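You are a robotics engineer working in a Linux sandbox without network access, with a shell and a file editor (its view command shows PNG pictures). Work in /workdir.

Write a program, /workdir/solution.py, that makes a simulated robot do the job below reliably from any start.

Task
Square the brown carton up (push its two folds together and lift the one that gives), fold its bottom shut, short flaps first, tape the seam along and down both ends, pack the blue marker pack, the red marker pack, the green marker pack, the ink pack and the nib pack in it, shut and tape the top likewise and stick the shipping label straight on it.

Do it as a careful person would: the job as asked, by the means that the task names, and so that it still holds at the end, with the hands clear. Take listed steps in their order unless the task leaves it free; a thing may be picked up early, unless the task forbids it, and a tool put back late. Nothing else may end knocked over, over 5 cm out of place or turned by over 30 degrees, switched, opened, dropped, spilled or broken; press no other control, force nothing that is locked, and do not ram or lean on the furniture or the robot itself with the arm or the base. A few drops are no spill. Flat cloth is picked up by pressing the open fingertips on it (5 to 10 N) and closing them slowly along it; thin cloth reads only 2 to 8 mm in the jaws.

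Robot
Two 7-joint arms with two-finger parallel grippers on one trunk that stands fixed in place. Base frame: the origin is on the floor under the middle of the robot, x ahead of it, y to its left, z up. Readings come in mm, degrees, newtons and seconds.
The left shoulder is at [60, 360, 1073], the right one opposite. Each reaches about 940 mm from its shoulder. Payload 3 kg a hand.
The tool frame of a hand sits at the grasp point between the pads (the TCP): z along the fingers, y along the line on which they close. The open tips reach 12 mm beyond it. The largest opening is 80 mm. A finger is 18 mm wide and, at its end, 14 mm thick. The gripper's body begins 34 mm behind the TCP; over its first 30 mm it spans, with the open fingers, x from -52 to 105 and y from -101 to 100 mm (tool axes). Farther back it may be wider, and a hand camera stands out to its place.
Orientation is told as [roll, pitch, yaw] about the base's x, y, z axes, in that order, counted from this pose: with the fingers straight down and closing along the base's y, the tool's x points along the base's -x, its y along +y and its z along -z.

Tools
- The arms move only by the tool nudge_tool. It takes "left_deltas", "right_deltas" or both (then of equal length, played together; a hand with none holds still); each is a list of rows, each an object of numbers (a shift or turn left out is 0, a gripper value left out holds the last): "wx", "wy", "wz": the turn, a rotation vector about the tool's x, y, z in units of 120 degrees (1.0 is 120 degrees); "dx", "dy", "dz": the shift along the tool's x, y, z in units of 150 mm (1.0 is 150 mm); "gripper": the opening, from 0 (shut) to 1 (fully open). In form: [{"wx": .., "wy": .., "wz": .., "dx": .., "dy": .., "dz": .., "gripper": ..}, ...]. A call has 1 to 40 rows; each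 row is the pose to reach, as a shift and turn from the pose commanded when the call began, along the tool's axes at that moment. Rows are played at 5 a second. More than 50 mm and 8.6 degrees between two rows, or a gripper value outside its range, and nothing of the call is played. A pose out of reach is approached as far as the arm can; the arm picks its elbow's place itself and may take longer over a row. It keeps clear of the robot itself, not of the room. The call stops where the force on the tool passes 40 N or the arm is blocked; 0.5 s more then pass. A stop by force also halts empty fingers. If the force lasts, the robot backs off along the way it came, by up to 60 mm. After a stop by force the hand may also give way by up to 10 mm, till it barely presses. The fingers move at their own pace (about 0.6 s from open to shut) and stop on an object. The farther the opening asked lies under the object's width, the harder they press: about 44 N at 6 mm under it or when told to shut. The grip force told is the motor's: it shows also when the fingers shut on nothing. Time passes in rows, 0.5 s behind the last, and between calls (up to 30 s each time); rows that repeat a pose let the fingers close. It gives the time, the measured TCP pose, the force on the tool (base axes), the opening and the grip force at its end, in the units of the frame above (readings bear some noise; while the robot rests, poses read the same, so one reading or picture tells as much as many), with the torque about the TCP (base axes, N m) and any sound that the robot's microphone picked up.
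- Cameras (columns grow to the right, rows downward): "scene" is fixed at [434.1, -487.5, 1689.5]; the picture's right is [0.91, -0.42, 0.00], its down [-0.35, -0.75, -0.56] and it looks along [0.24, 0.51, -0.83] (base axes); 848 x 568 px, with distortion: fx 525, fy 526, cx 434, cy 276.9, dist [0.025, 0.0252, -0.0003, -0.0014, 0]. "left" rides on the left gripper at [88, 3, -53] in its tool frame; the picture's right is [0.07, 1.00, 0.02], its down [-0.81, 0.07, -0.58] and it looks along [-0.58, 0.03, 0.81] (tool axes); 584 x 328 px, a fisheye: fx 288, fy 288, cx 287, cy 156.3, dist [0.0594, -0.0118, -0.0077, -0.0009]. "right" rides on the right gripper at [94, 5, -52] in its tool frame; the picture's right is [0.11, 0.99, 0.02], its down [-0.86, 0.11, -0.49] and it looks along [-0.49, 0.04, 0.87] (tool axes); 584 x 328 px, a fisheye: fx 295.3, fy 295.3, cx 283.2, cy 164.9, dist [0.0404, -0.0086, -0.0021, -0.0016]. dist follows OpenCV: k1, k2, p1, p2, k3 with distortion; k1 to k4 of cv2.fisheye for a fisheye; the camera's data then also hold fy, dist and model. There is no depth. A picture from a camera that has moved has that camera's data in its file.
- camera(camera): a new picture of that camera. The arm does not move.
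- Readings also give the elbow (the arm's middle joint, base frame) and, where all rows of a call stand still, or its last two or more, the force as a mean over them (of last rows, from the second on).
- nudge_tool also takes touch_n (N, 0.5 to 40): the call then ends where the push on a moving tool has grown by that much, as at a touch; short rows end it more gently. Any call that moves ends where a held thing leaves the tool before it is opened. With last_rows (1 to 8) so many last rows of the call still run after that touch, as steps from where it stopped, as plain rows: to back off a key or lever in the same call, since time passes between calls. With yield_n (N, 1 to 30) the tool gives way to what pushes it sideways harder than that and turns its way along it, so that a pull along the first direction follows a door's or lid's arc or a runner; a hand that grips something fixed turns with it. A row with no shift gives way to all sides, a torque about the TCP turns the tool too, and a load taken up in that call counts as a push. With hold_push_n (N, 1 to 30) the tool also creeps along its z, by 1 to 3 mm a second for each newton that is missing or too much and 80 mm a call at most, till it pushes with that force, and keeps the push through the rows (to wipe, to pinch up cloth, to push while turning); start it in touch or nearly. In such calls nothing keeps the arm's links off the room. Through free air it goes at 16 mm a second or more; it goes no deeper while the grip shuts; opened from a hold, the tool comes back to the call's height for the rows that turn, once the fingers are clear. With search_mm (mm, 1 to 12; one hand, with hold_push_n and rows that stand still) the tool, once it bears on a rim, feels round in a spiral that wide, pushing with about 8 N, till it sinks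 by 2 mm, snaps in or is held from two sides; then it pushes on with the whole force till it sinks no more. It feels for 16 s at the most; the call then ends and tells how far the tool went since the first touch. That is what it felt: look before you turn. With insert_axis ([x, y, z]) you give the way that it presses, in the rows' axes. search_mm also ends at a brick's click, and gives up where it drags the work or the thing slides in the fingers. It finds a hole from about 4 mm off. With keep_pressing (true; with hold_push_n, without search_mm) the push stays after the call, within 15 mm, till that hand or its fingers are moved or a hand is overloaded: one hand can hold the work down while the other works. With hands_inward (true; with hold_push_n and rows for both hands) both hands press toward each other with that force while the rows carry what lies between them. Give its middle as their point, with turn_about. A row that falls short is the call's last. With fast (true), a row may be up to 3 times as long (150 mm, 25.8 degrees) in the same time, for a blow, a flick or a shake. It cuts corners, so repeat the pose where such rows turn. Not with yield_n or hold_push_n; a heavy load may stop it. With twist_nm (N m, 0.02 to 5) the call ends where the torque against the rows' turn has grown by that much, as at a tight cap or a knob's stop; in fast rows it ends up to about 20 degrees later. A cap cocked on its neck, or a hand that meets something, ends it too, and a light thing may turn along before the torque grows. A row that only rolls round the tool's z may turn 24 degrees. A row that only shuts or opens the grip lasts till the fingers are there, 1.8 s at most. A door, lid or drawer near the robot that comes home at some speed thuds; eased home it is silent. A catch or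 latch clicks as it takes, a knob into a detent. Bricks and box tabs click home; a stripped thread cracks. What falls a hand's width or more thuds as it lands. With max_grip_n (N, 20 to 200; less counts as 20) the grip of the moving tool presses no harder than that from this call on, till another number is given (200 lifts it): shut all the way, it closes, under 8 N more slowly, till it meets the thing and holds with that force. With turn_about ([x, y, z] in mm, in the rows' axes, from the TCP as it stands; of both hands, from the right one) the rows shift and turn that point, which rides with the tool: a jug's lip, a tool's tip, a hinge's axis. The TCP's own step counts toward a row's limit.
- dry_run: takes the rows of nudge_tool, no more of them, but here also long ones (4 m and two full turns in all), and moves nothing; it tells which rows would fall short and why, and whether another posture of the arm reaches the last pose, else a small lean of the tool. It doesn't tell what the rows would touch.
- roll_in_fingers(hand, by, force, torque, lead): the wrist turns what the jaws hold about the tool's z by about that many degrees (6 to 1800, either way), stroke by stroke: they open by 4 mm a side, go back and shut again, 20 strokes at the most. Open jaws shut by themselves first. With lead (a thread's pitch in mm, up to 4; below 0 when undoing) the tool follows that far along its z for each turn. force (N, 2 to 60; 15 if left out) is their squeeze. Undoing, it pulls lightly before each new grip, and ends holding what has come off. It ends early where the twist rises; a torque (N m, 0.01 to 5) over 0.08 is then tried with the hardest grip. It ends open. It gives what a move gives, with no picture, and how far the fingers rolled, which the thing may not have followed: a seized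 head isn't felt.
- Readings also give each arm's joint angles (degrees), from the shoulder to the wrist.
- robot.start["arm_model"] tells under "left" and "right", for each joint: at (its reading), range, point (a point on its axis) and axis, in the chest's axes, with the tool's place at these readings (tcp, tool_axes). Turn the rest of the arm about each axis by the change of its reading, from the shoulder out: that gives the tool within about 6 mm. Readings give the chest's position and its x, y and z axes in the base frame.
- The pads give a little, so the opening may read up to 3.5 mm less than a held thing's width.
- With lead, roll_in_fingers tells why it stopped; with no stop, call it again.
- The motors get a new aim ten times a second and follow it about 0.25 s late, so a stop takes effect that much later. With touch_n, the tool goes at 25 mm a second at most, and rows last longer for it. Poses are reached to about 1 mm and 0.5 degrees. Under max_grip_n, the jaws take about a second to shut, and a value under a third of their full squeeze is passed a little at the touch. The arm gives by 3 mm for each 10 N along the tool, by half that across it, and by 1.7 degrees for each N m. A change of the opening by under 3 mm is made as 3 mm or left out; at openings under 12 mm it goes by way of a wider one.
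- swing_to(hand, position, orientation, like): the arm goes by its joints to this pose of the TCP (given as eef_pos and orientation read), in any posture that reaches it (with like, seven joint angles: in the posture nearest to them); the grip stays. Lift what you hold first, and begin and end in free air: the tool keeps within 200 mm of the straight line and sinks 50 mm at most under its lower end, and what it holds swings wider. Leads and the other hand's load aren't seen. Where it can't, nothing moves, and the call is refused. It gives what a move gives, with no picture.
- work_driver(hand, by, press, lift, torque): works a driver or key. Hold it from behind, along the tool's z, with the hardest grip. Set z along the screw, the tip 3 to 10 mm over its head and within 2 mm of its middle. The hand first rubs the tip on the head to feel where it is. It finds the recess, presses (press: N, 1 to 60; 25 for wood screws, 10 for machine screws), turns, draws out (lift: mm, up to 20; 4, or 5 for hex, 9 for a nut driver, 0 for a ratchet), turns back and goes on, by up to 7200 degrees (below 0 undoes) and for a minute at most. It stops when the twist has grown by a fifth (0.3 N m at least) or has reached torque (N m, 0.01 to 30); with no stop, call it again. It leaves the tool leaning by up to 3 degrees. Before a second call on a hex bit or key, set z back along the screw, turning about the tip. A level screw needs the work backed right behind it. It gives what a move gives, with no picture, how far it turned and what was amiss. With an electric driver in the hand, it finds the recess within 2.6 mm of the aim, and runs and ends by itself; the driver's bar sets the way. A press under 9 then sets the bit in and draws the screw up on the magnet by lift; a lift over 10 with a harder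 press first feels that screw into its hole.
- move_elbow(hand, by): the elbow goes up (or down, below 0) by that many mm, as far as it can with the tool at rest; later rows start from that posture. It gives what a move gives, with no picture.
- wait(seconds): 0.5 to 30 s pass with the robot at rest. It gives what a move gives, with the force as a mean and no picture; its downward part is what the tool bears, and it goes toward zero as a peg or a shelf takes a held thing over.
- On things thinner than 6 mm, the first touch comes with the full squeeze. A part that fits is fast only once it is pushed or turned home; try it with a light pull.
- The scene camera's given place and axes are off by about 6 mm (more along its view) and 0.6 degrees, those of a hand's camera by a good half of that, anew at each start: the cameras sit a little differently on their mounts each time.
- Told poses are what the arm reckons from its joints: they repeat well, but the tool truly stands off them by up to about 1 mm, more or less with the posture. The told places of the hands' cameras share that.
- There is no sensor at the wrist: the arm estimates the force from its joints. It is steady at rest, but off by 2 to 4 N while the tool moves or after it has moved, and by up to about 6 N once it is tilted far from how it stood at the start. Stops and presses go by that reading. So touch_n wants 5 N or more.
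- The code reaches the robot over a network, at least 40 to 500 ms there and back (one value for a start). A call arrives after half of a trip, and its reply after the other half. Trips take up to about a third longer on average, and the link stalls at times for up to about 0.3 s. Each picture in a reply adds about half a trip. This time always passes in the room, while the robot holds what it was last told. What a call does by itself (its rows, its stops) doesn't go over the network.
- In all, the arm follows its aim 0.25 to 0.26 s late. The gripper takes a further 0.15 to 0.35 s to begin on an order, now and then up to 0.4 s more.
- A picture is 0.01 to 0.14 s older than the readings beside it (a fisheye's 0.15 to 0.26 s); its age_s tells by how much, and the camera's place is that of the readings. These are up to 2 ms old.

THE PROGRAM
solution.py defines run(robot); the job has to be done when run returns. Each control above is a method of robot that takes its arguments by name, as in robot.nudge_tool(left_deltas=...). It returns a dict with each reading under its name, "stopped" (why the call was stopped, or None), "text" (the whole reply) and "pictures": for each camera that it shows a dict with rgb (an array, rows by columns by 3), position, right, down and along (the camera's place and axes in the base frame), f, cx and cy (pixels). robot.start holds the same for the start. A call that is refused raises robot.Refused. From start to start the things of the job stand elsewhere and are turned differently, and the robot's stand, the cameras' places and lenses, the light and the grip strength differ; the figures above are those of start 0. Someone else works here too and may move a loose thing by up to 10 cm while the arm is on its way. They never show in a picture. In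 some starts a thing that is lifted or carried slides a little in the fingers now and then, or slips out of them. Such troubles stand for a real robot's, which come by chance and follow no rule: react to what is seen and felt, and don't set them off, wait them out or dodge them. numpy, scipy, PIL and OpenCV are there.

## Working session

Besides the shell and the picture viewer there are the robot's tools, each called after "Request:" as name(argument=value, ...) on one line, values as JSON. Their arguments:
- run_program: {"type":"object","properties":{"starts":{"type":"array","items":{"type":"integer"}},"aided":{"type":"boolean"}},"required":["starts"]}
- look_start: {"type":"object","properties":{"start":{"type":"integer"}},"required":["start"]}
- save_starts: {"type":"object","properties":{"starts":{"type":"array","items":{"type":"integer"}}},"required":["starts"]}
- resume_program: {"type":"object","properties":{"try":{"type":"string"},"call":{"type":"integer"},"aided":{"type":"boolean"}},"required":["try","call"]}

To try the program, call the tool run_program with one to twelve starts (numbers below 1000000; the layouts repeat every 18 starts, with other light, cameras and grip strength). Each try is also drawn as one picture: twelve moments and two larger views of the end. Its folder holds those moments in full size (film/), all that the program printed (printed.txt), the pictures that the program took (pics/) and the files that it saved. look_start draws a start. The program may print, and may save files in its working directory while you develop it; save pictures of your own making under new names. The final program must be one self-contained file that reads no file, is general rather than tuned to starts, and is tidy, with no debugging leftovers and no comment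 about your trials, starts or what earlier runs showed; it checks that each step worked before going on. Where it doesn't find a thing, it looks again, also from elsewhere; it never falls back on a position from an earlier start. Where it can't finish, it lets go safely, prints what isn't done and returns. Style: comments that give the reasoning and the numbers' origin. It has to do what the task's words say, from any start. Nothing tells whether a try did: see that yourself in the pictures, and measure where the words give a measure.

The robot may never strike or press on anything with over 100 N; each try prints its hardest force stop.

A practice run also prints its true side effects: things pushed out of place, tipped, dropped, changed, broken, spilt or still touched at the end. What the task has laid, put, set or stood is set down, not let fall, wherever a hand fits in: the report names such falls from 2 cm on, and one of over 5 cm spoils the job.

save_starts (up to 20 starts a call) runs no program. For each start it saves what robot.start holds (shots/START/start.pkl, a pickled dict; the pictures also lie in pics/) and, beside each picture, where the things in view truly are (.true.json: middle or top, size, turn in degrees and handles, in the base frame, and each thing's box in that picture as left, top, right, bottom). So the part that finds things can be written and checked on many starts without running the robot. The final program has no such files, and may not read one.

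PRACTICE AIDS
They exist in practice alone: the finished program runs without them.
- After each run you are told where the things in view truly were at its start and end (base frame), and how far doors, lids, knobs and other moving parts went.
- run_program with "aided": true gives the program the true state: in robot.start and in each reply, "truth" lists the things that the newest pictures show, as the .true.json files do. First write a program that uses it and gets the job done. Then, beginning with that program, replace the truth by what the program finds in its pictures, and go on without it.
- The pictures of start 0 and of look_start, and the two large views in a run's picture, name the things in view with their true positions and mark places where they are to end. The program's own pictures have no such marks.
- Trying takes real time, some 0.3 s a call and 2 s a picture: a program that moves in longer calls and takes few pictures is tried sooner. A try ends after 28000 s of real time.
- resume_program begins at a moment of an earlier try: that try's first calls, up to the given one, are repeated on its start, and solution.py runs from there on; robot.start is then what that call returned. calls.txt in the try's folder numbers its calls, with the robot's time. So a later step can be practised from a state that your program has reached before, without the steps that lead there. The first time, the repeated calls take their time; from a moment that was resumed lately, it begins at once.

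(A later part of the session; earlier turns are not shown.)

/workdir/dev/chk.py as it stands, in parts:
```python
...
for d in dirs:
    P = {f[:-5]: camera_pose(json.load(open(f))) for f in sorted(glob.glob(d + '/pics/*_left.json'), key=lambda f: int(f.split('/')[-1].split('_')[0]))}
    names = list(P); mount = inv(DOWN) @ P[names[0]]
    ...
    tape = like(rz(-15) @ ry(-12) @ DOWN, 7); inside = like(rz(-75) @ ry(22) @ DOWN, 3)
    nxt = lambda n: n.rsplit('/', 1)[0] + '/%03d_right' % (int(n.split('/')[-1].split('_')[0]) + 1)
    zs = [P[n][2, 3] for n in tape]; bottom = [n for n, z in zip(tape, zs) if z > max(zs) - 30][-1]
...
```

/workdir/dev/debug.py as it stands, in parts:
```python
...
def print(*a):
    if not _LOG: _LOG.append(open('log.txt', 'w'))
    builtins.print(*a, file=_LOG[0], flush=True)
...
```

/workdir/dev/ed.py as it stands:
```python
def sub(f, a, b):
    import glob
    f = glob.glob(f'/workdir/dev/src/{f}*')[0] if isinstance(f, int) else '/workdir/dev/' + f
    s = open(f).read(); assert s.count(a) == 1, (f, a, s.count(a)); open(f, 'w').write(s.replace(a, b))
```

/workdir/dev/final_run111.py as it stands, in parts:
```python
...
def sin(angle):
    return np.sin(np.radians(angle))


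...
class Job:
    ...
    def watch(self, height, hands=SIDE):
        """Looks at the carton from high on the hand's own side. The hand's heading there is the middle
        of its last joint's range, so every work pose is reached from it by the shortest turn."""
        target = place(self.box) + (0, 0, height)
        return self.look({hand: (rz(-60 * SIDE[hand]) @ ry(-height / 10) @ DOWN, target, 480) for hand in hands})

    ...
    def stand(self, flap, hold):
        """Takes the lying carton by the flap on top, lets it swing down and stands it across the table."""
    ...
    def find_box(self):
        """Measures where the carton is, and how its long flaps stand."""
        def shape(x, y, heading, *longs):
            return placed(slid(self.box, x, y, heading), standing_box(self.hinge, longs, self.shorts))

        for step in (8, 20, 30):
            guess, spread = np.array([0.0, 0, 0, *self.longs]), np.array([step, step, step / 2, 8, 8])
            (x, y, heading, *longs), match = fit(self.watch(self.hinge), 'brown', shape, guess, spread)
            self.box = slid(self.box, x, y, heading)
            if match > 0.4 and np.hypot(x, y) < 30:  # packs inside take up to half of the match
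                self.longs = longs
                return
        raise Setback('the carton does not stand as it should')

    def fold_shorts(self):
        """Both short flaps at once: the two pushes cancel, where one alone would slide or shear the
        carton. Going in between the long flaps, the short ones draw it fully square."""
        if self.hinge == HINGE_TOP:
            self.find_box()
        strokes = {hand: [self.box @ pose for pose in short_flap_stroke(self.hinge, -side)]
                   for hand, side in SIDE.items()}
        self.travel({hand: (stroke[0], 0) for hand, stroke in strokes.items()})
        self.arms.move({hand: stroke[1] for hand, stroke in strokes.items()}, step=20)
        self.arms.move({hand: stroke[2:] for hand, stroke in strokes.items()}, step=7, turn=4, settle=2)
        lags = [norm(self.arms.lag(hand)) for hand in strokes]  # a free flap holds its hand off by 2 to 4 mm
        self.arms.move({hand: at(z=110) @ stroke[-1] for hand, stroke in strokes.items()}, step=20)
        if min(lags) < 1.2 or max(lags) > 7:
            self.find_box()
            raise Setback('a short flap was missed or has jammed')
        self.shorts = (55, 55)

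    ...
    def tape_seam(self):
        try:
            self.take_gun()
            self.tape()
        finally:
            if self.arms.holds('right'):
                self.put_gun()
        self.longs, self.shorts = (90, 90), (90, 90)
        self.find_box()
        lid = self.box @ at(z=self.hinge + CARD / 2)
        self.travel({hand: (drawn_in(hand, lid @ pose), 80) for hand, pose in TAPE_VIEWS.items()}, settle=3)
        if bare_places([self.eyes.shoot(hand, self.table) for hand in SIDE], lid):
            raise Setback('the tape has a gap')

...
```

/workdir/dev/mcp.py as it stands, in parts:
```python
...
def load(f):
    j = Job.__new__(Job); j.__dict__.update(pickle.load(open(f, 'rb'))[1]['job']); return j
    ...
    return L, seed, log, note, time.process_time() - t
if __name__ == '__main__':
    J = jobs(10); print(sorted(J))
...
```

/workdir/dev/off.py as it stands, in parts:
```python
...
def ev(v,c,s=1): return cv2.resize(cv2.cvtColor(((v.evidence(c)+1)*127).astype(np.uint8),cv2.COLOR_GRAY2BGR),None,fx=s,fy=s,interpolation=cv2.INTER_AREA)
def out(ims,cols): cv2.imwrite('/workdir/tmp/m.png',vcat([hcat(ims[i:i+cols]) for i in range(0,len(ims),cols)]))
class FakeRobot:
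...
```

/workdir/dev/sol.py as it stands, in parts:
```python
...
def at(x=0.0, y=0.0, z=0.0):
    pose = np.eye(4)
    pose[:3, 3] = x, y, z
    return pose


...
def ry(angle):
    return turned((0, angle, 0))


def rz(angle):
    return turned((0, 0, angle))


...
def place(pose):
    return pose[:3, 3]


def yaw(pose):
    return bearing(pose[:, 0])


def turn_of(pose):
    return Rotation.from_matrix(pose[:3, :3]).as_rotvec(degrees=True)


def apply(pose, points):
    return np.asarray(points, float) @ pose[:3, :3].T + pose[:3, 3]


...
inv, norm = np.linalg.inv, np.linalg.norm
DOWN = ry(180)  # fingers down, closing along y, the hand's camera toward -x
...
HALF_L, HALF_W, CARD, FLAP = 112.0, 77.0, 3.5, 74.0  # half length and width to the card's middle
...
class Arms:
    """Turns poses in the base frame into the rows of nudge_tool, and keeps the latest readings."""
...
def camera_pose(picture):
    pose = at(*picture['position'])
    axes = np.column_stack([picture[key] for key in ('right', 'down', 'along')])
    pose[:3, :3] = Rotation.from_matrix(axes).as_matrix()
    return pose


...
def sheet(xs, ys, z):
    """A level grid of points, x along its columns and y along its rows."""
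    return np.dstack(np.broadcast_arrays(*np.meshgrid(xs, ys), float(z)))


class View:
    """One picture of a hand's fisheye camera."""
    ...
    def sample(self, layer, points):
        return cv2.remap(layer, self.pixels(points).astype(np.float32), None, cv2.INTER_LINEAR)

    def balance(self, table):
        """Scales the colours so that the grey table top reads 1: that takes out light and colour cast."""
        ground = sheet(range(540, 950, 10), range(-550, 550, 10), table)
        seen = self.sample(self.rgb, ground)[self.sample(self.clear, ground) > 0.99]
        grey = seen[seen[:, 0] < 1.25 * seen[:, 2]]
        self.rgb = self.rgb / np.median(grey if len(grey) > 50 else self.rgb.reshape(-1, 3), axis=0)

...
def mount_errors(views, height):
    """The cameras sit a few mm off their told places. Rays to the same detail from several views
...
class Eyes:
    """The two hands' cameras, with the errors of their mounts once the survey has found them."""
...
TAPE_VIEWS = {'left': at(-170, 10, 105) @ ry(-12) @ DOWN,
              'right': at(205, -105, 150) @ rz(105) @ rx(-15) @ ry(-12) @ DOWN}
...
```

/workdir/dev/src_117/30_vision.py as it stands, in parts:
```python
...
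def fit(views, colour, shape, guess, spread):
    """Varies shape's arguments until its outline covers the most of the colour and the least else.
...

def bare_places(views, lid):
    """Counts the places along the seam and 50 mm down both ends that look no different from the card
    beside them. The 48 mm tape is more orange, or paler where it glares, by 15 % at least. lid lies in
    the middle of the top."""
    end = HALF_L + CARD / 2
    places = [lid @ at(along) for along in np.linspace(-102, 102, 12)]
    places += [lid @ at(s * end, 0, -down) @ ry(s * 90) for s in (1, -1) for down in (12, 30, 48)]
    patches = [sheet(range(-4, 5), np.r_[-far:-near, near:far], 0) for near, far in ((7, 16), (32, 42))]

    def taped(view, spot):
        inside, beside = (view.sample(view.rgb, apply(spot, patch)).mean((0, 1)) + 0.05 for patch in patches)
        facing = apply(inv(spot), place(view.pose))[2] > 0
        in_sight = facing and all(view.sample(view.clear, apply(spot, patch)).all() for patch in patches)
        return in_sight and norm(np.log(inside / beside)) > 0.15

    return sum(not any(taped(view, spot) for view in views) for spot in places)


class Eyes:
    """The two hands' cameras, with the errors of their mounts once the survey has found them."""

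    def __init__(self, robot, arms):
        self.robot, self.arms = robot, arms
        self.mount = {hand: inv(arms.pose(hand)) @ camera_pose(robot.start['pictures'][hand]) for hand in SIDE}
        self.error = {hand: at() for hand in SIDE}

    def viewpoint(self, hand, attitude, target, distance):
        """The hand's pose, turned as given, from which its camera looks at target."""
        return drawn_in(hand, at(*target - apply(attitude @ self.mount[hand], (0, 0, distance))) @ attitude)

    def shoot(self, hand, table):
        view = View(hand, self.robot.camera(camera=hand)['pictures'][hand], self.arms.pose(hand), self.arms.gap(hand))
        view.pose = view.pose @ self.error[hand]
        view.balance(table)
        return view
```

```bash
cd /workdir/dev && sed -n 1,75p src/30_vision.py; cat > tv.py <<'E'
"""tv.py RUN.START [k...]: tape views"""
import sys, glob, json, numpy as np, cv2
from sol import *
def tape_views(d):
    P = {f[:-5]: camera_pose(json.load(open(f))) for f in sorted(glob.glob(d + '/pics/*_left.json'), key=lambda f: int(f.split('/')[-1].split('_')[0]))}
    names = list(P); mount = inv(DOWN) @ P[names[0]]
    tape = [n for n in names if norm(turn_of(inv(rz(-15) @ ry(-12) @ DOWN @ mount) @ P[n])) < 7]
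    return [(n, n.rsplit('/', 1)[0] + '/%03d_right' % (int(n.split('/')[-1].split('_')[0]) + 1)) for n in tape]
if __name__ == '__main__':
    rows = []
    for a in sys.argv[1:]:
        r, s, k = a.split('.'); pair = tape_views(f'/workdir/runs/{r}_start{s}')[int(k)]
        rows.append(cv2.putText(np.hstack([cv2.imread(n + '.png') for n in pair]), a, (2, 16), 0, 0.55, (0, 255, 255), 2))
    cv2.imwrite('/workdir/tmp/m.png', np.vstack(rows))
E
python3 tv.py 117.224.0 117.224.5 117.219.1 117.219.5
```

```text
# -------------------------------------------------------------------------------------- vision

# Middle and half width of the hue, and the saturation of an edge pixel that is half table.
HUES = {'brown': (29, 16, 0.27), 'red': (0, 18, 0.42), 'green': (138, 35, 0.27),
        'blue': (219, 30, 0.33), 'yellow': (50, 13, 0.5), 'red or brown': (13, 31, 0.38)}


def camera_pose(picture):
    pose = at(*picture['position'])
    axes = np.column_stack([picture[key] for key in ('right', 'down', 'along')])
    pose[:3, :3] = Rotation.from_matrix(axes).as_matrix()
    return pose


def ramp(value, width):
    return np.clip(0.5 + value / width, 0, 1).astype(np.float32)


def filled(shape, outlines):
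    """A mask with the convex hull of each set of picture points filled in."""
    mask = np.zeros(shape, np.uint8)
    for points in outlines:
        cv2.fillConvexPoly(mask, cv2.convexHull(np.round(points * 16).astype(np.int32)), 1, shift=4)
    return mask


def sheet(xs, ys, z):
    """A level grid of points, x along its columns and y along its rows."""
    return np.dstack(np.broadcast_arrays(*np.meshgrid(xs, ys), float(z)))


class View:
    """One picture of a hand's fisheye camera."""

    def __init__(self, hand, picture, tool, gap):
        self.hand, self.rgb, self.pose = hand, picture['rgb'].astype(np.float32), camera_pose(picture)
        self.lens = np.array([[picture['f'], 0, picture['cx']], [0, picture['fy'], picture['cy']], [0, 0, 1]])
        self.dist = np.array(picture['dist'], float)
        # The hand's own fingers, taken some mm larger than they are, hide a part of the picture.
        fingers = [np.vstack([block((-12, 12), (s * (gap / 2 - 5), s * (gap / 2 + 20)), (16,)),
                              block((-16, 16), (s * (gap / 2 - 5), s * (gap / 2 + 40)), (-25,))]) for s in (1, -1)]
        self.clear = 1 - filled(self.rgb.shape[:2], [self.pixels(apply(tool, f)) for f in fingers]).astype(np.float32)

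    def pixels(self, points):
        """OpenCV's fisheye model; its polynomial holds only out to the picture's corners, 1.3 rad."""
        x, y, z = np.moveaxis(apply(inv(self.pose), points), -1, 0)
        off = np.hypot(x, y) + 1e-9
        angle = np.arctan2(off, z)
        scale = angle * np.polyval(np.r_[self.dist[::-1], 1], np.minimum(angle, 1.3) ** 2) / off
        return np.stack([x * scale, y * scale], -1) * np.diag(self.lens)[:2] + self.lens[:2, 2]

    def sample(self, layer, points):
        return cv2.remap(layer, self.pixels(points).astype(np.float32), None, cv2.INTER_LINEAR)

    def balance(self, table):
        """Scales the colours so that the grey table top reads 1: that takes out light and colour cast."""
        ground = sheet(range(540, 950, 10), range(-550, 550, 10), table)
        seen = self.sample(self.rgb, ground)[self.sample(self.clear, ground) > 0.99]
        grey = seen[seen[:, 0] < 1.25 * seen[:, 2]]
        self.rgb = self.rgb / np.median(grey if len(grey) > 50 else self.rgb.reshape(-1, 3), axis=0)

    def evidence(self, colour):
        """+1 where the picture has this colour, -1 where it has not, 0 behind the hand's own fingers."""
        hue, saturation, value = cv2.split(cv2.cvtColor(cv2.GaussianBlur(self.rgb, (0, 0), 0.6), cv2.COLOR_RGB2HSV))
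        if colour == 'white':  # white is at least twice as bright as the table; its edge lies half way up
            brightest = np.maximum(cv2.dilate(value, None, iterations=25), 2)
            mask = ramp(value / brightest - 0.76, 0.4) * ramp(0.28 - saturation, 0.1)
        else:
            middle, width, least = HUES[colour]
            glare = np.maximum(value, 1) if 'brown' not in colour else 1  # on glossy things it adds white
            mask = ramp(saturation * glare - least, 0.25) * ramp(width - abs(wrap(hue - middle)), 6)
        if 'brown' not in colour:  # all other things are convex, so what print and glare take out is filled in
            outlines = cv2.findContours((mask > 0.6).astype(np.uint8), cv2.RETR_EXTERNAL, cv2.CHAIN_APPROX_SIMPLE)[0]
```

View /workdir/tmp/m.png

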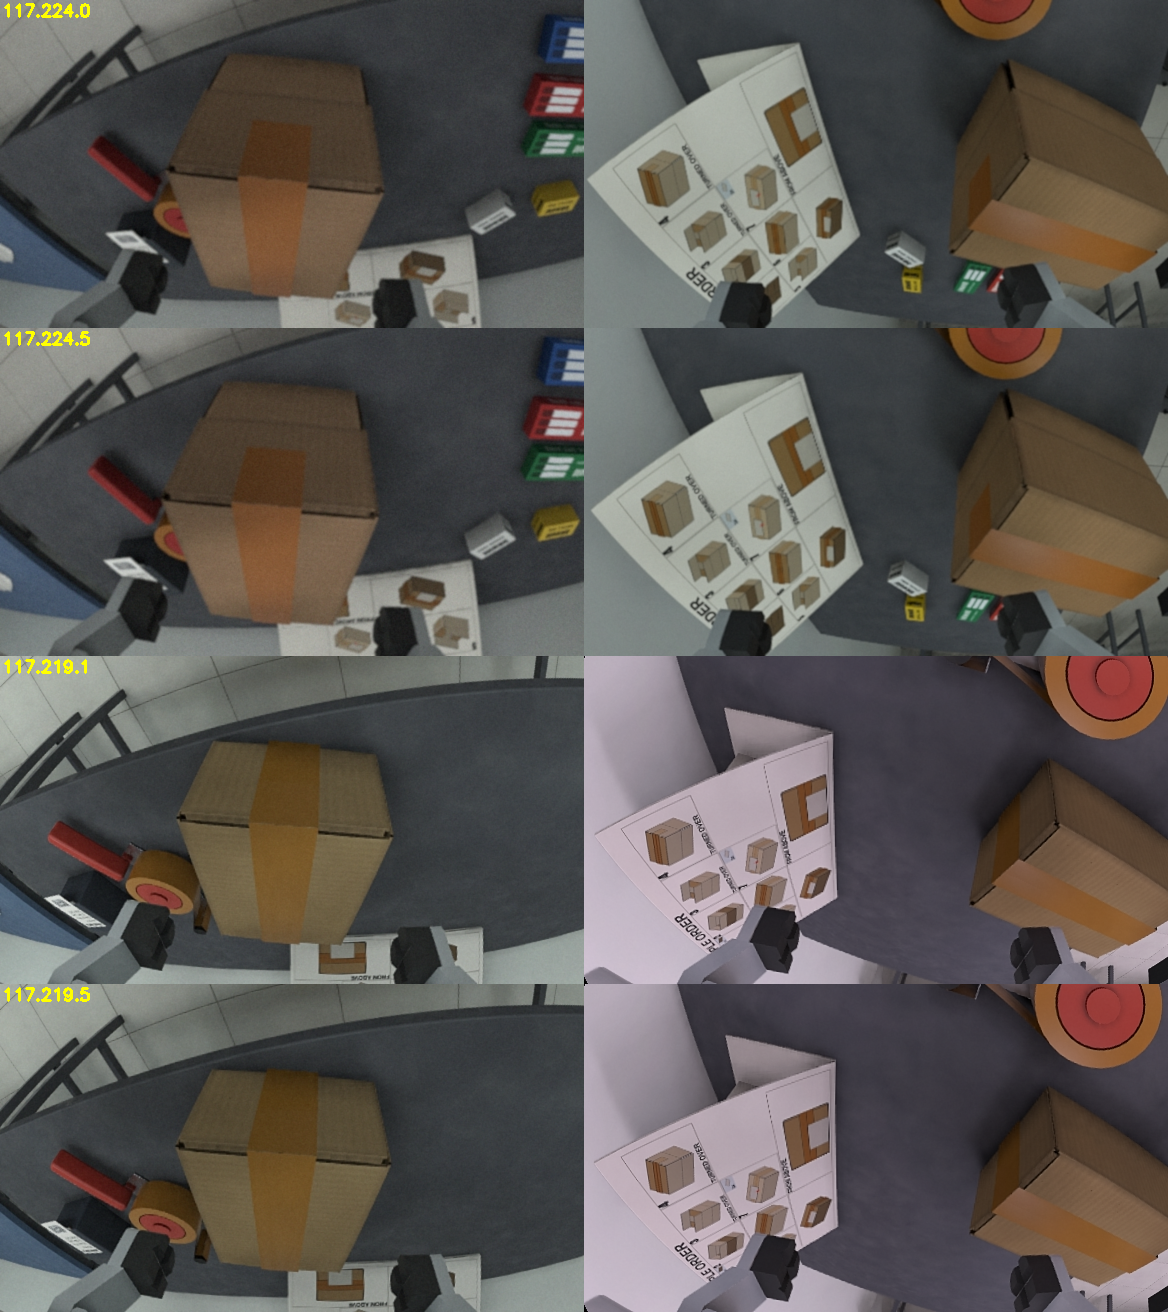

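```bash
cd /workdir/dev && python3 - <<'E'
from tv import *
T = []
for a, (x0, y0) in (('117.224.0', (340, 110)), ('117.224.5', (340, 110)), ('117.219.1', (350, 120)), ('117.219.5', (350, 120)), ('117.219.0', (340, 110)), ('117.226.0', (320, 110))):
    r, s, k = a.split('.'); pair = tape_views(f'/workdir/runs/{r}_start{s}')[int(k)]
    im = cv2.imread(pair[1] + '.png')[y0:y0 + 160, x0:x0 + 160]
    T.append(cv2.putText(cv2.resize(np.clip(im * 2.2, 0, 255).astype(np.uint8), None, fx=3, fy=3, interpolation=cv2.INTER_CUBIC), a, (2, 16), 0, 0.55, (0, 255, 255), 2))
cv2.imwrite('/workdir/tmp/m.png', np.vstack([np.hstack(T[:3]), np.hstack(T[3:])]))
E
cat off.py
```

```text
"""offline helpers: views of a run"""
import sys; sys.path.insert(0,'/workdir/dev')
from sol import *
import pickle, glob, json, time
from tools import hcat, vcat
np.set_printoptions(precision=1, suppress=True, linewidth=200)
def rundir(r):
    r, _, sn = str(r).partition('.'); return glob.glob(f'/workdir/runs/{int(r):03d}_start{sn or chr(42)}')[0]
def shots(r):
    out=[]
    with open(rundir(r)+'/shots.pkl','rb') as f:
        while True:
            try: out.append(pickle.load(f))
            except EOFError: return out
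def state(r,i=None):
    fs=sorted(glob.glob(rundir(r)+'/state*.pkl'),key=lambda f:int(f.split('state')[-1][:-4]))
    return pickle.load(open(fs[-1] if i is None else rundir(r)+f'/state{i}.pkl','rb'))[1]
def mkview(s,st,table=None,raw=False):
    p=dict(s['pic']); p['rgb']=cv2.imdecode(p['png'],1); h=s['hand']
    v=View(h,p,camera_pose(p)@inv(st['eyes']['mount'][h]),s['gap'])
    if not raw: v.pose=v.pose@st['eyes']['error'][h]
    v.balance(table or st['job']['table']); v.s=s
    return v
def show(v,parts=(),col=(0,255,255),s=1):
    im=np.clip(v.rgb[...,::-1]*70,0,255).astype(np.uint8); im=cv2.resize(im,None,fx=s,fy=s,interpolation=cv2.INTER_CUBIC if s>1 else cv2.INTER_AREA)
    for p in parts:
        q=apply(inv(v.pose),p); h=cv2.convexHull((q[:,:2]/q[:,2:]).astype(np.float32),returnPoints=False)[:,0]
        P=np.vstack([np.linspace(p[a],p[b],12) for a,b in zip(h,np.roll(h,-1))])
        cv2.polylines(im,[np.round(((v.pixels(P)+.5)*s-.5)*16).astype(np.int32)],True,col,1,cv2.LINE_AA,4)
    return im
def ev(v,c,s=1): return cv2.resize(cv2.cvtColor(((v.evidence(c)+1)*127).astype(np.uint8),cv2.COLOR_GRAY2BGR),None,fx=s,fy=s,interpolation=cv2.INTER_AREA)
def out(ims,cols): cv2.imwrite('/workdir/tmp/m.png',vcat([hcat(ims[i:i+cols]) for i in range(0,len(ims),cols)]))
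class FakeRobot:
    start=pickle.load(open('/workdir/shots/6/start.pkl','rb'))
def pview(r, n, st, hand='right'):
    f = rundir(r) + f'/pics/{n:03d}_{hand}'; p = json.load(open(f + '.json')); p['rgb'] = cv2.imread(f + '.png')[..., ::-1]
    v = View(hand, p, camera_pose(p) @ inv(st['eyes']['mount'][hand]), 80); v.pose = v.pose @ st['eyes']['error'][hand]; v.balance(st['job']['table']); return v
```

View /workdir/tmp/m.png

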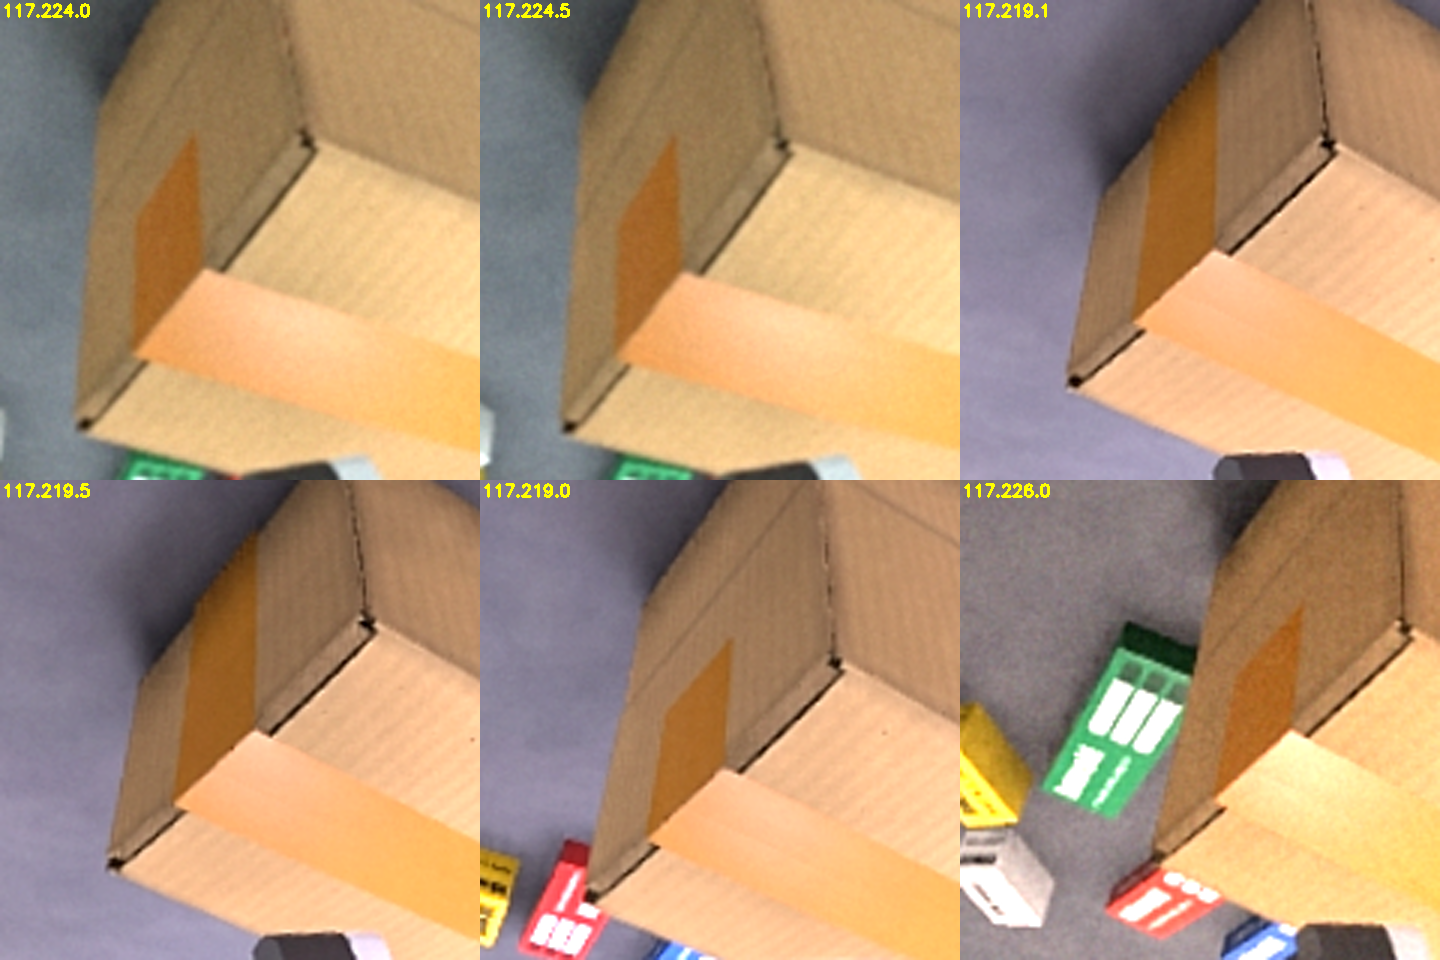

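```bash
cd /workdir/runs/117_start224 && cat pics/000_left.json | head -c 900; ls pics | head -30 | tr '\n' ' '; grep -n "def mount_errors" -A12 ../../dev/src/30_vision.py; ls ../../shots
```

```text
{"position": [406.8, 429.7, 1133.9], "right": [-0.1047, 0.9941, -0.0285], "down": [0.8037, 0.1014, 0.5864], "along": [0.5859, 0.0385, -0.8095], "f": 314.1, "cx": 307.2, "cy": 173.8, "fy": 314.0, "dist": [0.042, 0.0036, -0.0054, -0.001], "model": "fisheye", "age_s": 0.252}000_left.json 000_left.png 000_right.json 000_right.png 000_scene.json 000_scene.png 005_left.json 005_left.png 006_right.json 006_right.png 011_left.json 011_left.png 012_right.json 012_right.png 018_left.json 018_left.png 019_right.json 019_right.png 024_left.json 024_left.png 025_right.json 025_right.png 030_left.json 030_left.png 031_right.json 031_right.png 037_left.json 037_left.png 038_right.json 038_right.png 144:def mount_errors(views, height):
145-    """The cameras sit a few mm off their told places. Rays to the same detail from several views
146-    have to meet; this gives the shift and turn of each camera that makes them do so."""
147-    ground = sheet(range(450, 1100), range(-600, 600), height)
148-    sift, details = cv2.SIFT_create(600, contrastThreshold=0.012, enable_precise_upscale=True), []
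149-    for view in views:  # in plans of the table the details stand the same way up in all views
150-        grey = np.clip(110 * np.sqrt(view.sample(view.rgb, ground).mean(2)), 0, 255).astype(np.uint8)
151-        usable = cv2.erode((view.sample(view.clear, ground) > 0.99).astype(np.uint8), None, iterations=12)
152-        spots = {spot.pt: cv2.KeyPoint(*spot.pt, spot.size, 0, 0, spot.octave) for spot in sift.detect(grey, usable)}
153-        spots, looks = sift.compute(grey, [spot for spot in spots.values() if spot.size < 14])
154-        details.append((np.array([(*spot.pt, 0) for spot in spots]).reshape(-1, 3) + ground[0, 0], looks))
155-    pairs = []
156-    for (i, (here, a)), (j, (there, b)) in itertools.combinations(enumerate(details), 2):
0
1
10
11
12
13
14
15
16
17
2
20
22
24
28
3
31
38
4
40
42
49
5
58
6
67
7
8
85
9
```

Request:
save_starts(starts=[210,211,212,213,214,215,216,217,218,219,220,221,222,223,224,225,226,227,228,229])

```text
shots/210: start.pkl, pics/000_scene.true.json, pics/000_right.true.json, pics/000_left.true.json
shots/211: start.pkl, pics/000_scene.true.json, pics/000_right.true.json, pics/000_left.true.json
shots/212: start.pkl, pics/000_scene.true.json, pics/000_right.true.json, pics/000_left.true.json
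shots/213: start.pkl, pics/000_scene.true.json, pics/000_right.true.json, pics/000_left.true.json
shots/214: start.pkl, pics/000_scene.true.json, pics/000_right.true.json, pics/000_left.true.json
shots/215: start.pkl, pics/000_scene.true.json, pics/000_right.true.json, pics/000_left.true.json
shots/216: start.pkl, pics/000_scene.true.json, pics/000_right.true.json, pics/000_left.true.json
shots/217: start.pkl, pics/000_scene.true.json, pics/000_right.true.json, pics/000_left.true.json
shots/218: start.pkl, pics/000_scene.true.json, pics/000_right.true.json, pics/000_left.true.json
shots/219: start.pkl, pics/000_scene.true.json, pics/000_right.true.json, pics/000_left.true.json
shots/220: start.pkl, pics/000_scene.true.json, pics/000_right.true.json, pics/000_left.true.json
shots/221: start.pkl, pics/000_scene.true.json, pics/000_right.true.json, pics/000_left.true.json
shots/222: start.pkl, pics/000_scene.true.json, pics/000_right.true.json, pics/000_left.true.json
shots/223: start.pkl, pics/000_scene.true.json, pics/000_right.true.json, pics/000_left.true.json
shots/224: start.pkl, pics/000_scene.true.json, pics/000_right.true.json, pics/000_left.true.json
shots/225: start.pkl, pics/000_scene.true.json, pics/000_right.true.json, pics/000_left.true.json
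shots/226: start.pkl, pics/000_scene.true.json, pics/000_right.true.json, pics/000_left.true.json
shots/227: start.pkl, pics/000_scene.true.json, pics/000_right.true.json, pics/000_left.true.json
shots/228: start.pkl, pics/000_scene.true.json, pics/000_right.true.json, pics/000_left.true.json
shots/229: start.pkl, pics/000_scene.true.json, pics/000_right.true.json, pics/000_left.true.json
```

Request:
save_starts(starts=[200,201,202,203,204,205,206,207,208,209,5004,70013])

```text
shots/200: start.pkl, pics/000_scene.true.json, pics/000_right.true.json, pics/000_left.true.json
shots/201: start.pkl, pics/000_scene.true.json, pics/000_right.true.json, pics/000_left.true.json
shots/202: start.pkl, pics/000_scene.true.json, pics/000_right.true.json, pics/000_left.true.json
shots/203: start.pkl, pics/000_scene.true.json, pics/000_right.true.json, pics/000_left.true.json
shots/204: start.pkl, pics/000_scene.true.json, pics/000_right.true.json, pics/000_left.true.json
shots/205: start.pkl, pics/000_scene.true.json, pics/000_right.true.json, pics/000_left.true.json
shots/206: start.pkl, pics/000_scene.true.json, pics/000_right.true.json, pics/000_left.true.json
shots/207: start.pkl, pics/000_scene.true.json, pics/000_right.true.json, pics/000_left.true.json
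shots/208: start.pkl, pics/000_scene.true.json, pics/000_right.true.json, pics/000_left.true.json
shots/209: start.pkl, pics/000_scene.true.json, pics/000_right.true.json, pics/000_left.true.json
shots/5004: start.pkl, pics/000_scene.true.json, pics/000_right.true.json, pics/000_left.true.json
shots/70013: start.pkl, pics/000_scene.true.json, pics/000_right.true.json, pics/000_left.true.json
```

```bash
cd /workdir/dev && cat > tc.py <<'E'
"""collect tape views of final-build runs -> tmp/tapeviews.pkl"""
from tv import *
import pickle, os
from multiprocessing import Pool
def one(d):
    s = d.split('start')[-1]; st = pickle.load(open(f'/workdir/shots/{s}/start.pkl', 'rb'))
    class R: start = st
    arms = Arms(R); mount = Eyes(R, arms).mount
    tr = json.load(open(f'/workdir/shots/{s}/pics/000_scene.true.json')); tr = tr['things'] if isinstance(tr, dict) else tr
    table = min(x['foot_top_z'][0] for x in tr if 'pack' in x['name'])
    def view(n, table):
        h = n.split('_')[-1]; p = json.load(open(n + '.json')); p['rgb'] = cv2.imread(n + '.png')[..., ::-1]
        v = View(h, p, camera_pose(p) @ inv(mount[h]), 80); v.balance(table); return v
    names = [f[:-5] for f in sorted(glob.glob(d + '/pics/0[0-9][0-9]_*.json'))][3:13]
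    err = mount_errors([view(n, 740) for n in names], 760)
    out = []
    for k, pair in enumerate(tape_views(d)):
        vs = [view(n, table) for n in pair]
        lid = vs[0].pose @ inv(mount['left']) @ inv(TAPE_VIEWS['left'])
        for v in vs: v.pose = v.pose @ err[v.hand]
        if abs(place(lid)[2] - table - 178.7) < 6 or abs(place(lid)[2] - table - 107.7) < 6: out.append((f'{s}.{k}', vs, lid))
    return out
if __name__ == '__main__':
    ds = [d for r in sys.argv[1:] for d in sorted(glob.glob(f'/workdir/runs/{r}_*'))]
    with Pool(4) as p: res = sum(p.map(one, ds), [])
    pickle.dump(res, open('/workdir/tmp/tapeviews.pkl', 'wb')); print(len(res))
E
OMP_NUM_THREADS=1 python3 tc.py 111 112 117 && python3 - <<'E'
from sol import *
import pickle
np.set_printoptions(linewidth=200)
end = HALF_L + CARD / 2
patches = [sheet(range(-4, 5), np.r_[-far:-near, near:far], 0) for near, far in ((7, 16), (32, 42))]
for name, views, lid in pickle.load(open('/workdir/tmp/tapeviews.pkl', 'rb')):
    places = [lid @ at(along) for along in np.linspace(-102, 102, 12)]
    places += [lid @ at(s * end, 0, -down) @ ry(s * 90) for s in (1, -1) for down in (12, 30, 48)]
    def taped(view, spot):
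        inside, beside = (view.sample(view.rgb, apply(spot, patch)).mean((0, 1)) + 0.05 for patch in patches)
        facing = apply(inv(spot), place(view.pose))[2] > 0
        in_sight = facing and all(view.sample(view.clear, apply(spot, patch)).all() for patch in patches)
        return int(100 * norm(np.log(inside / beside))) if in_sight else -1
    M = np.array([[taped(v, p) for p in places] for v in views]); b = M.max(0)
    print(name, b.min(), f'@{b.argmin()}', end='; ' if b.min() > 19 else f'\n{M}\n')
E
```

```text
multiprocessing.pool.RemoteTraceback: 
"""
Traceback (most recent call last):
  File "/workdir/dev/tc.py", line 18, in one
    vs = [view(n, table) for n in pair]
          ~~~~^^^^^^^^^^
  File "/workdir/dev/tc.py", line 12, in view
    h = n.split('_')[-1]; p = json.load(open(n + '.json')); p['rgb'] = cv2.imread(n + '.png')[..., ::-1]
                                        ~~~~^^^^^^^^^^^^^
FileNotFoundError: [Errno 2] No such file or directory: '/workdir/runs/117_start229/pics/292_right.json'
"""

The above exception was the direct cause of the following exception:

Traceback (most recent call last):
  File "/workdir/dev/tc.py", line 25, in <module>
    with Pool(4) as p: res = sum(p.map(one, ds), [])
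                                 ~~~~~^^^^^^^^^
FileNotFoundError: [Errno 2] No such file or directory: '/workdir/runs/117_start229/pics/292_right.json'
```

```bash
cd /workdir/dev && python3 - <<'E'
from ed import sub
sub('tv.py', "    return [(n, n.rsplit('/', 1)[0] + '/%03d_right' % (int(n.split('/')[-1].split('_')[0]) + 1)) for n in tape]",
 "    pairs = [(n, n.rsplit('/', 1)[0] + '/%03d_right' % (int(n.split('/')[-1].split('_')[0]) + 1)) for n in tape]\n    return [p for p in pairs if glob.glob(p[1] + '.json')]")
sub('tc.py', "        lid = vs[0].pose @ inv(mount['left']) @ inv(TAPE_VIEWS['left'])\n",
 "        hand = vs[0].pose @ inv(mount['left']); lid = at(*place(hand)) @ rz(yaw(hand @ inv(TAPE_VIEWS['left']))) @ at(*-place(TAPE_VIEWS['left']))\n")
sub('chk.py', "    zs = [", "    tape = [n for n in tape if glob.glob(nxt(n) + '.json')]\n    zs = [")
E
OMP_NUM_THREADS=1 python3 tc.py 111 112 117 && cat > tq.py <<'E'
from sol import *
import pickle
np.set_printoptions(linewidth=200)
end = HALF_L + CARD / 2
patches = [sheet(range(-4, 5), np.r_[-far:-near, near:far], 0) for near, far in ((7, 16), (32, 42))]
for name, views, lid in pickle.load(open('/workdir/tmp/tapeviews.pkl', 'rb')):
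    places = [lid @ at(along) for along in np.linspace(-102, 102, 12)]
    places += [lid @ at(s * end, 0, -down) @ ry(s * 90) for s in (1, -1) for down in (12, 30, 48)]
    def taped(view, spot):
        inside, beside = (view.sample(view.rgb, apply(spot, patch)).mean((0, 1)) + 0.05 for patch in patches)
        facing = apply(inv(spot), place(view.pose))[2] > 0
        in_sight = facing and all(view.sample(view.clear, apply(spot, patch)).all() for patch in patches)
        return int(100 * norm(np.log(inside / beside))) if in_sight else -1
    M = np.array([[taped(v, p) for p in places] for v in views]); b = M.max(0)
    print(name, b.min(), f'@{b.argmin()}', end='; ' if b.min() > 19 else f'\n{M}\n')
E
python3 tq.py
```

```text
69
200.0 36 @10; 200.1 28 @10; 201.0 37 @11; 201.1 27 @14; 202.0 26 @10; 202.1 25 @10; 203.0 30 @10; 203.1 25 @10; 204.0 30 @10; 204.1 30 @10; 205.0 43 @10; 205.1 35 @14; 206.0 21 @10; 206.1 19 @10
[[66 64 63 61 58 53 45 40 31 24 19 37 -1 -1 -1 78 76 81]
 [88 41 42 44 -1 -1 -1 -1 -1 -1 12 16 63 61 54 -1 -1 -1]]
207.0 33 @10; 207.1 27 @11; 208.0 31 @10; 208.1 29 @10; 209.0 22 @10; 209.1 15 @10
[[50 48 47 46 44 40 37 33 28 19 14 26 -1 -1 -1 62 59 62]
 [75 -1 -1 -1 -1 -1 -1 -1 -1 -1 15 17 68 66 44 -1 -1 -1]]
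210.0 35 @10; 210.1 28 @17; 211.0 28 @10; 211.1 25 @10; 212.0 17 @10
[[56 54 51 46 42 39 35 31 26 25 17 34 -1 -1 -1 67 66 69]
 [25 21 26 32 36 37 -1 -1 -1 18 11 21 55 53 51 -1 -1 -1]]
212.1 15 @10
[[54 52 51 47 42 38 33 32 29 20 15 34 -1 -1 -1 72 69 76]
 [69 23 27 35 38 40 -1 -1 -1 22 14 12 55 55 53 -1 -1 -1]]
214.0 24 @10; 214.1 20 @10; 215.0 35 @10; 215.1 27 @11; 216.0 17 @10
[[46 42 44 42 40 38 36 32 26 23 17 42 -1 -1 -1 45 45 47]
 [-1 -1 -1 -1 -1 -1 -1 -1 -1 -1 -1 20 31 34 38 -1 -1 -1]]
216.1 15 @10
[[48 45 45 43 42 40 35 31 25 20 15 40 -1 -1 -1 54 52 56]
 [96 -1 -1 -1 -1 -1 -1 -1 -1 -1 -1 15 78 79 73 -1 -1 -1]]
217.0 21 @10; 217.1 16 @10
[[48 44 45 43 39 38 35 31 27 21 16 77 -1 -1 -1 68 66 67]
 [88 38 -1 -1 -1 -1 -1 -1 -1 -1 -1 20 54 57 55 -1 -1 -1]]
5004.0 23 @13; 5004.1 20 @9; 70013.0 20 @10; 70013.1 17 @10
[[54 52 54 52 48 46 43 38 31 23 17 25 -1 -1 -1 66 63 67]
 [-1 -1 -1 -1 -1 -1 -1 -1 -1 11 12 10 59 61 34 -1 -1 -1]]
218.0 30 @9; 218.1 23 @10; 219.0 14 @10
[[50 49 46 45 40 36 34 31 23 19 14 25 -1 -1 -1 50 54 58]
 [-1 -1 -1 -1 -1 -1 -1 -1 -1 -1 10 19 71 70 67 -1 -1 -1]]
219.1 14 @10
[[57 54 49 47 43 35 33 30 27 19 14 53 -1 -1 -1 60 59 61]
 [-1 -1 -1 -1 -1 -1 -1 -1 -1 -1 11 11 73 73 70 -1 -1 -1]]
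219.2 14 @10
[[54 52 49 48 44 37 35 29 25 18 14 53 -1 -1 -1 58 57 61]
 [-1 -1 -1 -1 -1 -1 -1 -1 -1 -1 11 11 71 74 69 -1 -1 -1]]
219.3 15 @10
[[57 53 51 48 46 38 35 31 25 20 15 59 -1 -1 -1 62 62 64]
 [-1 -1 -1 -1 -1 -1 -1 -1 -1 -1 11 12 75 74 70 -1 -1 -1]]
219.4 14 @10
[[56 53 48 47 43 37 35 31 26 17 14 59 -1 -1 -1 61 60 62]
 [-1 -1 -1 -1 -1 -1 -1 -1 -1 -1 11 11 70 71 69 -1 -1 -1]]
219.5 15 @10
[[57 53 50 50 44 38 36 32 28 21 15 53 -1 -1 -1 60 63 65]
 [-1 -1 -1 -1 -1 -1 -1 -1 -1 -1 11 11 71 73 71 -1 -1 -1]]
220.0 30 @10; 220.1 23 @14; 221.0 27 @10; 221.1 22 @10; 222.0 27 @10; 222.1 25 @10; 223.0 23 @9; 223.1 19 @9
[[54 49 48 50 44 40 35 35 26 19 16 47 -1 -1 -1 54 50 57]
 [89 37 43 44 44 -1 -1 -1 18 12 20 17 41 63 30 -1 -1 -1]]
224.0 14 @10
[[41 37 38 36 34 32 30 27 23 17 13 37 -1 -1 -1 42 45 46]
 [79 65 -1 -1 -1 -1 -1 -1 -1 16 14 13 69 70 68 -1 -1 -1]]
224.1 14 @10
[[38 36 37 37 34 32 31 27 23 20 14 36 -1 -1 -1 45 42 45]
 [77 62 58 -1 -1 -1 -1 -1 -1 15 13 14 57 59 59 -1 -1 -1]]
224.2 13 @10
[[38 37 39 37 34 31 31 26 21 18 13 46 -1 -1 -1 47 45 48]
 [77 63 -1 -1 -1 -1 -1 -1 -1 13 12 15 56 56 57 -1 -1 -1]]
224.3 14 @10
[[40 37 38 37 36 31 31 28 23 19 14 33 -1 -1 -1 43 44 47]
 [79 64 -1 -1 -1 -1 -1 -1 -1 15 12 16 64 64 61 -1 -1 -1]]
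224.4 13 @10
[[40 38 37 37 34 31 28 26 23 20 13 44 -1 -1 -1 46 46 47]
 [78 62 -1 -1 -1 -1 -1 -1 -1 15 11 17 60 58 58 -1 -1 -1]]
224.5 12 @10
[[39 38 39 38 35 32 32 28 23 20 12 43 -1 -1 -1 49 45 49]
 [81 65 -1 -1 -1 -1 -1 -1 -1 14 12 15 64 67 66 -1 -1 -1]]
225.0 28 @10; 225.1 26 @10; 226.0 29 @10; 226.1 27 @10; 227.0 24 @10; 227.1 23 @10; 228.0 37 @10; 228.1 33 @14; 229.0 18 @10
[[62 60 56 54 50 45 40 36 32 25 18 47 -1 -1 -1 69 68 74]
 [-1 -1 -1 -1 -1 -1 -1 -1 -1 -1 12 20 62 64 67 -1 -1 -1]]
```

```bash
cd /workdir/dev && python3 - <<'E'
from ed import sub
sub('tc.py', "        vs = [view(n, table) for n in pair]\n", """        al = [f[:-5] for f in sorted(glob.glob(d + '/pics/*.json'), key=lambda f: int(f.split('/')[-1].split('_')[0]))]; i = al.index(pair[0])
        vs = [view(n, table) for n in (*pair, al[i - 2], al[i - 1])]
""")
E
OMP_NUM_THREADS=1 python3 tc.py 111 112 117 && cat > tq.py <<'E'
from sol import *
import pickle
np.set_printoptions(linewidth=200)
end = HALF_L + CARD / 2
def table(views, lid, bands):
    patches = [sheet(range(-4, 5), np.r_[-far:-near, near:far], 0) for near, far in bands]
    places = [lid @ at(along) for along in np.linspace(-102, 102, 12)]
    places += [lid @ at(s * end, 0, -down) @ ry(s * 90) for s in (1, -1) for down in (12, 30, 48)]
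    def taped(view, spot):
        inside, beside = (view.sample(view.rgb, apply(spot, patch)).mean((0, 1)) + 0.05 for patch in patches)
        c = apply(inv(spot), place(view.pose)); facing = c[2] / norm(c)
        in_sight = facing > 0 and all(view.sample(view.clear, apply(spot, patch)).all() for patch in patches)
        return (100 * norm(np.log(inside / beside)) if in_sight else np.nan), 100 * facing
    return np.array([[taped(v, p) for p in places] for v in views])
if __name__ == '__main__':
    import warnings; warnings.simplefilter('ignore')
    D = pickle.load(open('/workdir/tmp/tapeviews.pkl', 'rb'))
    I = lambda a: np.nan_to_num(a, nan=-1).round().astype(int)
    A = np.array([table(v, lid, ((7, 16), (32, 42))) for _, v, lid in D]); B = np.array([table(v, lid, ((32, 42), (52, 62))) for _, v, lid in D])
    print('facing min\n', I(A[..., 1].min(0)), '\nfacing max\n', I(A[..., 1].max(0)))
    print('taped min per view\n', I(np.nanmin(A[..., 0], 0)))
    best = np.nanmax(A[..., 0], 1); print('best of views, min\n', I(best.min(0)), [D[i][0] for i in best.argmin(0)][9:])
    print('bare median\n', I(np.nanmedian(B[..., 0], 0)), '\nbare 90%\n', I(np.nanpercentile(B[..., 0], 90, axis=0)))
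E
python3 tq.py
```

```text
69
facing min
 [[ 60  56  53  50  47  44  42  40  38  36  34  33 -94 -92 -91  70  66  62]
 [ 41  43  44  46  48  49  51  53  54  56  58  59  30  29  28 -78 -77 -76]
 [ 61  60  59  58  57  55  54  53  51  50  49  48 -84 -83 -81  14  14  13]
 [ 56  56  56  56  55  55  54  54  53  52  51  51 -56 -55 -54 -39 -38 -38]] 
facing max
 [[ 65  61  57  54  51  48  45  43  41  39  37  35 -93 -91 -90  75  71  67]
 [ 44  46  47  49  51  52  54  56  57  59  61  62  39  37  36 -74 -73 -71]
 [ 82  81  80  79  78  77  76  74  73  72  70  69 -54 -53 -52  63  61  59]
 [ 78  78  78  77  77  76  76  75  74  73  73  72  -5  -5  -5  17  16  16]]
taped min per view
 [[39 36 38 36 34 32 29 26 22 18 13 23 -1 -1 -1 43 43 28]
 [23 22 27 33 35 37 -1 -1 12 11 11 10 24 24 22 -1 -1 -1]
 [15 14 29 40 39 38 39 36 36 39 36 35 -1 -1 -1 15 13 10]
 [15 23 32 39 42 41 42 43 43 42 46 46 -1 -1 -1  7  2  2]]
best of views, min
 [51 51 41 42 47 50 48 46 48 50 50 51 24 24 22 43 43 28] ['202.1', '220.1', '212.0', '5004.0', '5004.0', '221.1', '224.0', '224.1', '210.1']
bare median
 [[ 2  2  3  3  3  2  2  1  3  3  3 15 -1 -1 -1  3  2  1]
 [ 1  2  2  1 -1 -1 -1 -1 -1  4  4  4  2  1  2 -1 -1 -1]
 [ 3  2  1  2  2  1  1  2  1  1  1  2 -1 -1 -1  2  2  2]
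 [ 3  1  1  1  1  1  1  2  1  1  1  1 -1 -1 -1 11 10  7]] 
bare 90%
 [[ 5  4  6  5  5  4  3  3  5  6  8 67 -1 -1 -1  6  4  3]
 [ 3  4  3  1 -1 -1 -1 -1 -1  5  6  7  4  3  4 -1 -1 -1]
 [ 5  4  3  3  4  3  3  3  3  3  3 10 -1 -1 -1  5  4  4]
 [ 5  3  3  3  3  3  3  3  3  2  3  4 -1 -1 -1 15 16 13]]
```

```bash
cd /workdir/dev && python3 - <<'E'
from ed import sub
s = open('src/30_vision.py').read()
a = s.index('def bare_places'); b = s.index('class Eyes')
new = '''def bare_places(views, lid):
    """Counts the places along the seam and 50 mm down both ends that look no different from the card
    beside them. Bare card differs from itself by about 5 %; the 48 mm tape is more orange by over 20 %.
    Where it glares it looks like card, so one view that shows it is enough. lid lies in the middle of the top."""
    end = HALF_L + CARD / 2
    places = [lid @ at(along) for along in np.linspace(-100, 100, 12)]
    places += [lid @ at(s * end, 0, -down) @ ry(s * 90) for s in (1, -1) for down in (12, 28, 45)]
    patches = [sheet(range(-4, 5), np.r_[-far:-near, near:far], 0) for near, far in ((7, 16), (32, 42))]

    def taped(view, spot):
        inside, beside = (view.sample(view.rgb, apply(spot, patch)).mean((0, 1)) + 0.05 for patch in patches)
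        to_camera = apply(inv(spot), place(view.pose))
        facing = to_camera[2] > sin(12) * norm(to_camera)  # a flatter view runs the places together
        in_sight = facing and all(view.sample(view.clear, apply(spot, patch)).all() for patch in patches)
        return in_sight and norm(np.log(inside / beside)) > 0.13

    return sum(not any(taped(view, spot) for view in views) for spot in places)


'''
open('src/30_vision.py', 'w').write(s[:a] + new + s[b:])
sub(50, '''"""Measures where the carton is, and how its long flaps stand."""''', '''"""Measures where the carton is, and how its long flaps stand. Returns the pictures."""''')
sub(50, """            (x, y, heading, *longs), match = fit(self.watch(self.hinge), 'brown', shape, guess, spread)
""", """            views = self.watch(self.hinge)
            (x, y, heading, *longs), match = fit(views, 'brown', shape, guess, spread)
""")
sub(50, """                self.longs = longs
                return
""", """                self.longs = longs
                return views
""")
sub(50, """        self.find_box()
        lid = """, """        views = self.find_box()
        lid = """)
sub(50, "bare_places([self.eyes", "bare_places(views + [self.eyes")
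E
awk 'length>120' src/*.py; python3 build.py && python3 smoke.py 2>&1 | tail -1; cp final_run111.py ../solution.py
sed -i 's/linspace(-102, 102, 12)/linspace(-100, 100, 12)/; s/(12, 30, 48)/(12, 28, 45)/; s/facing > 0 and/facing > 0.208 and/' tq.py; python3 tq.py | grep -A1 "best of"
python3 - <<'E'
from off import *
from tq import table
import warnings; warnings.simplefilter('ignore')
D = pickle.load(open('/workdir/tmp/tapeviews.pkl', 'rb'))
print('false alarms', [n for n, v, lid in D if bare_places(v, lid)], 'of', len(D))
E
cd ../runs; for f in 07[2-9]*/log.txt 08*/log.txt 09*/log.txt 1*/log.txt; do tr -d '|' < $f | grep -H --label=$f -E "heard r{1,16}s?$"; done
```

```text
== end call=634 t=0 real=20
best of views, min
 [50 51 41 42 47 50 48 46 49 50 50 52 24 22 23 43 44 37] ['202.1', '220.1', '201.1', '5004.0', '5004.0', '5004.0', '224.0', '224.1', '210.1']
false alarms [] of 69
075_start98/log.txt:  heard rrrrrrrrrrrrrrrs
079_start109/log.txt:  heard rrrrrrrrrrrrrrrs
079_start115/log.txt:  heard rrrrrrrrrrrrrs
080_start115/log.txt:  heard r
081_start115/log.txt:  heard rrr
082_start115/log.txt:  heard rrrrrrrrrrrrrrr
```

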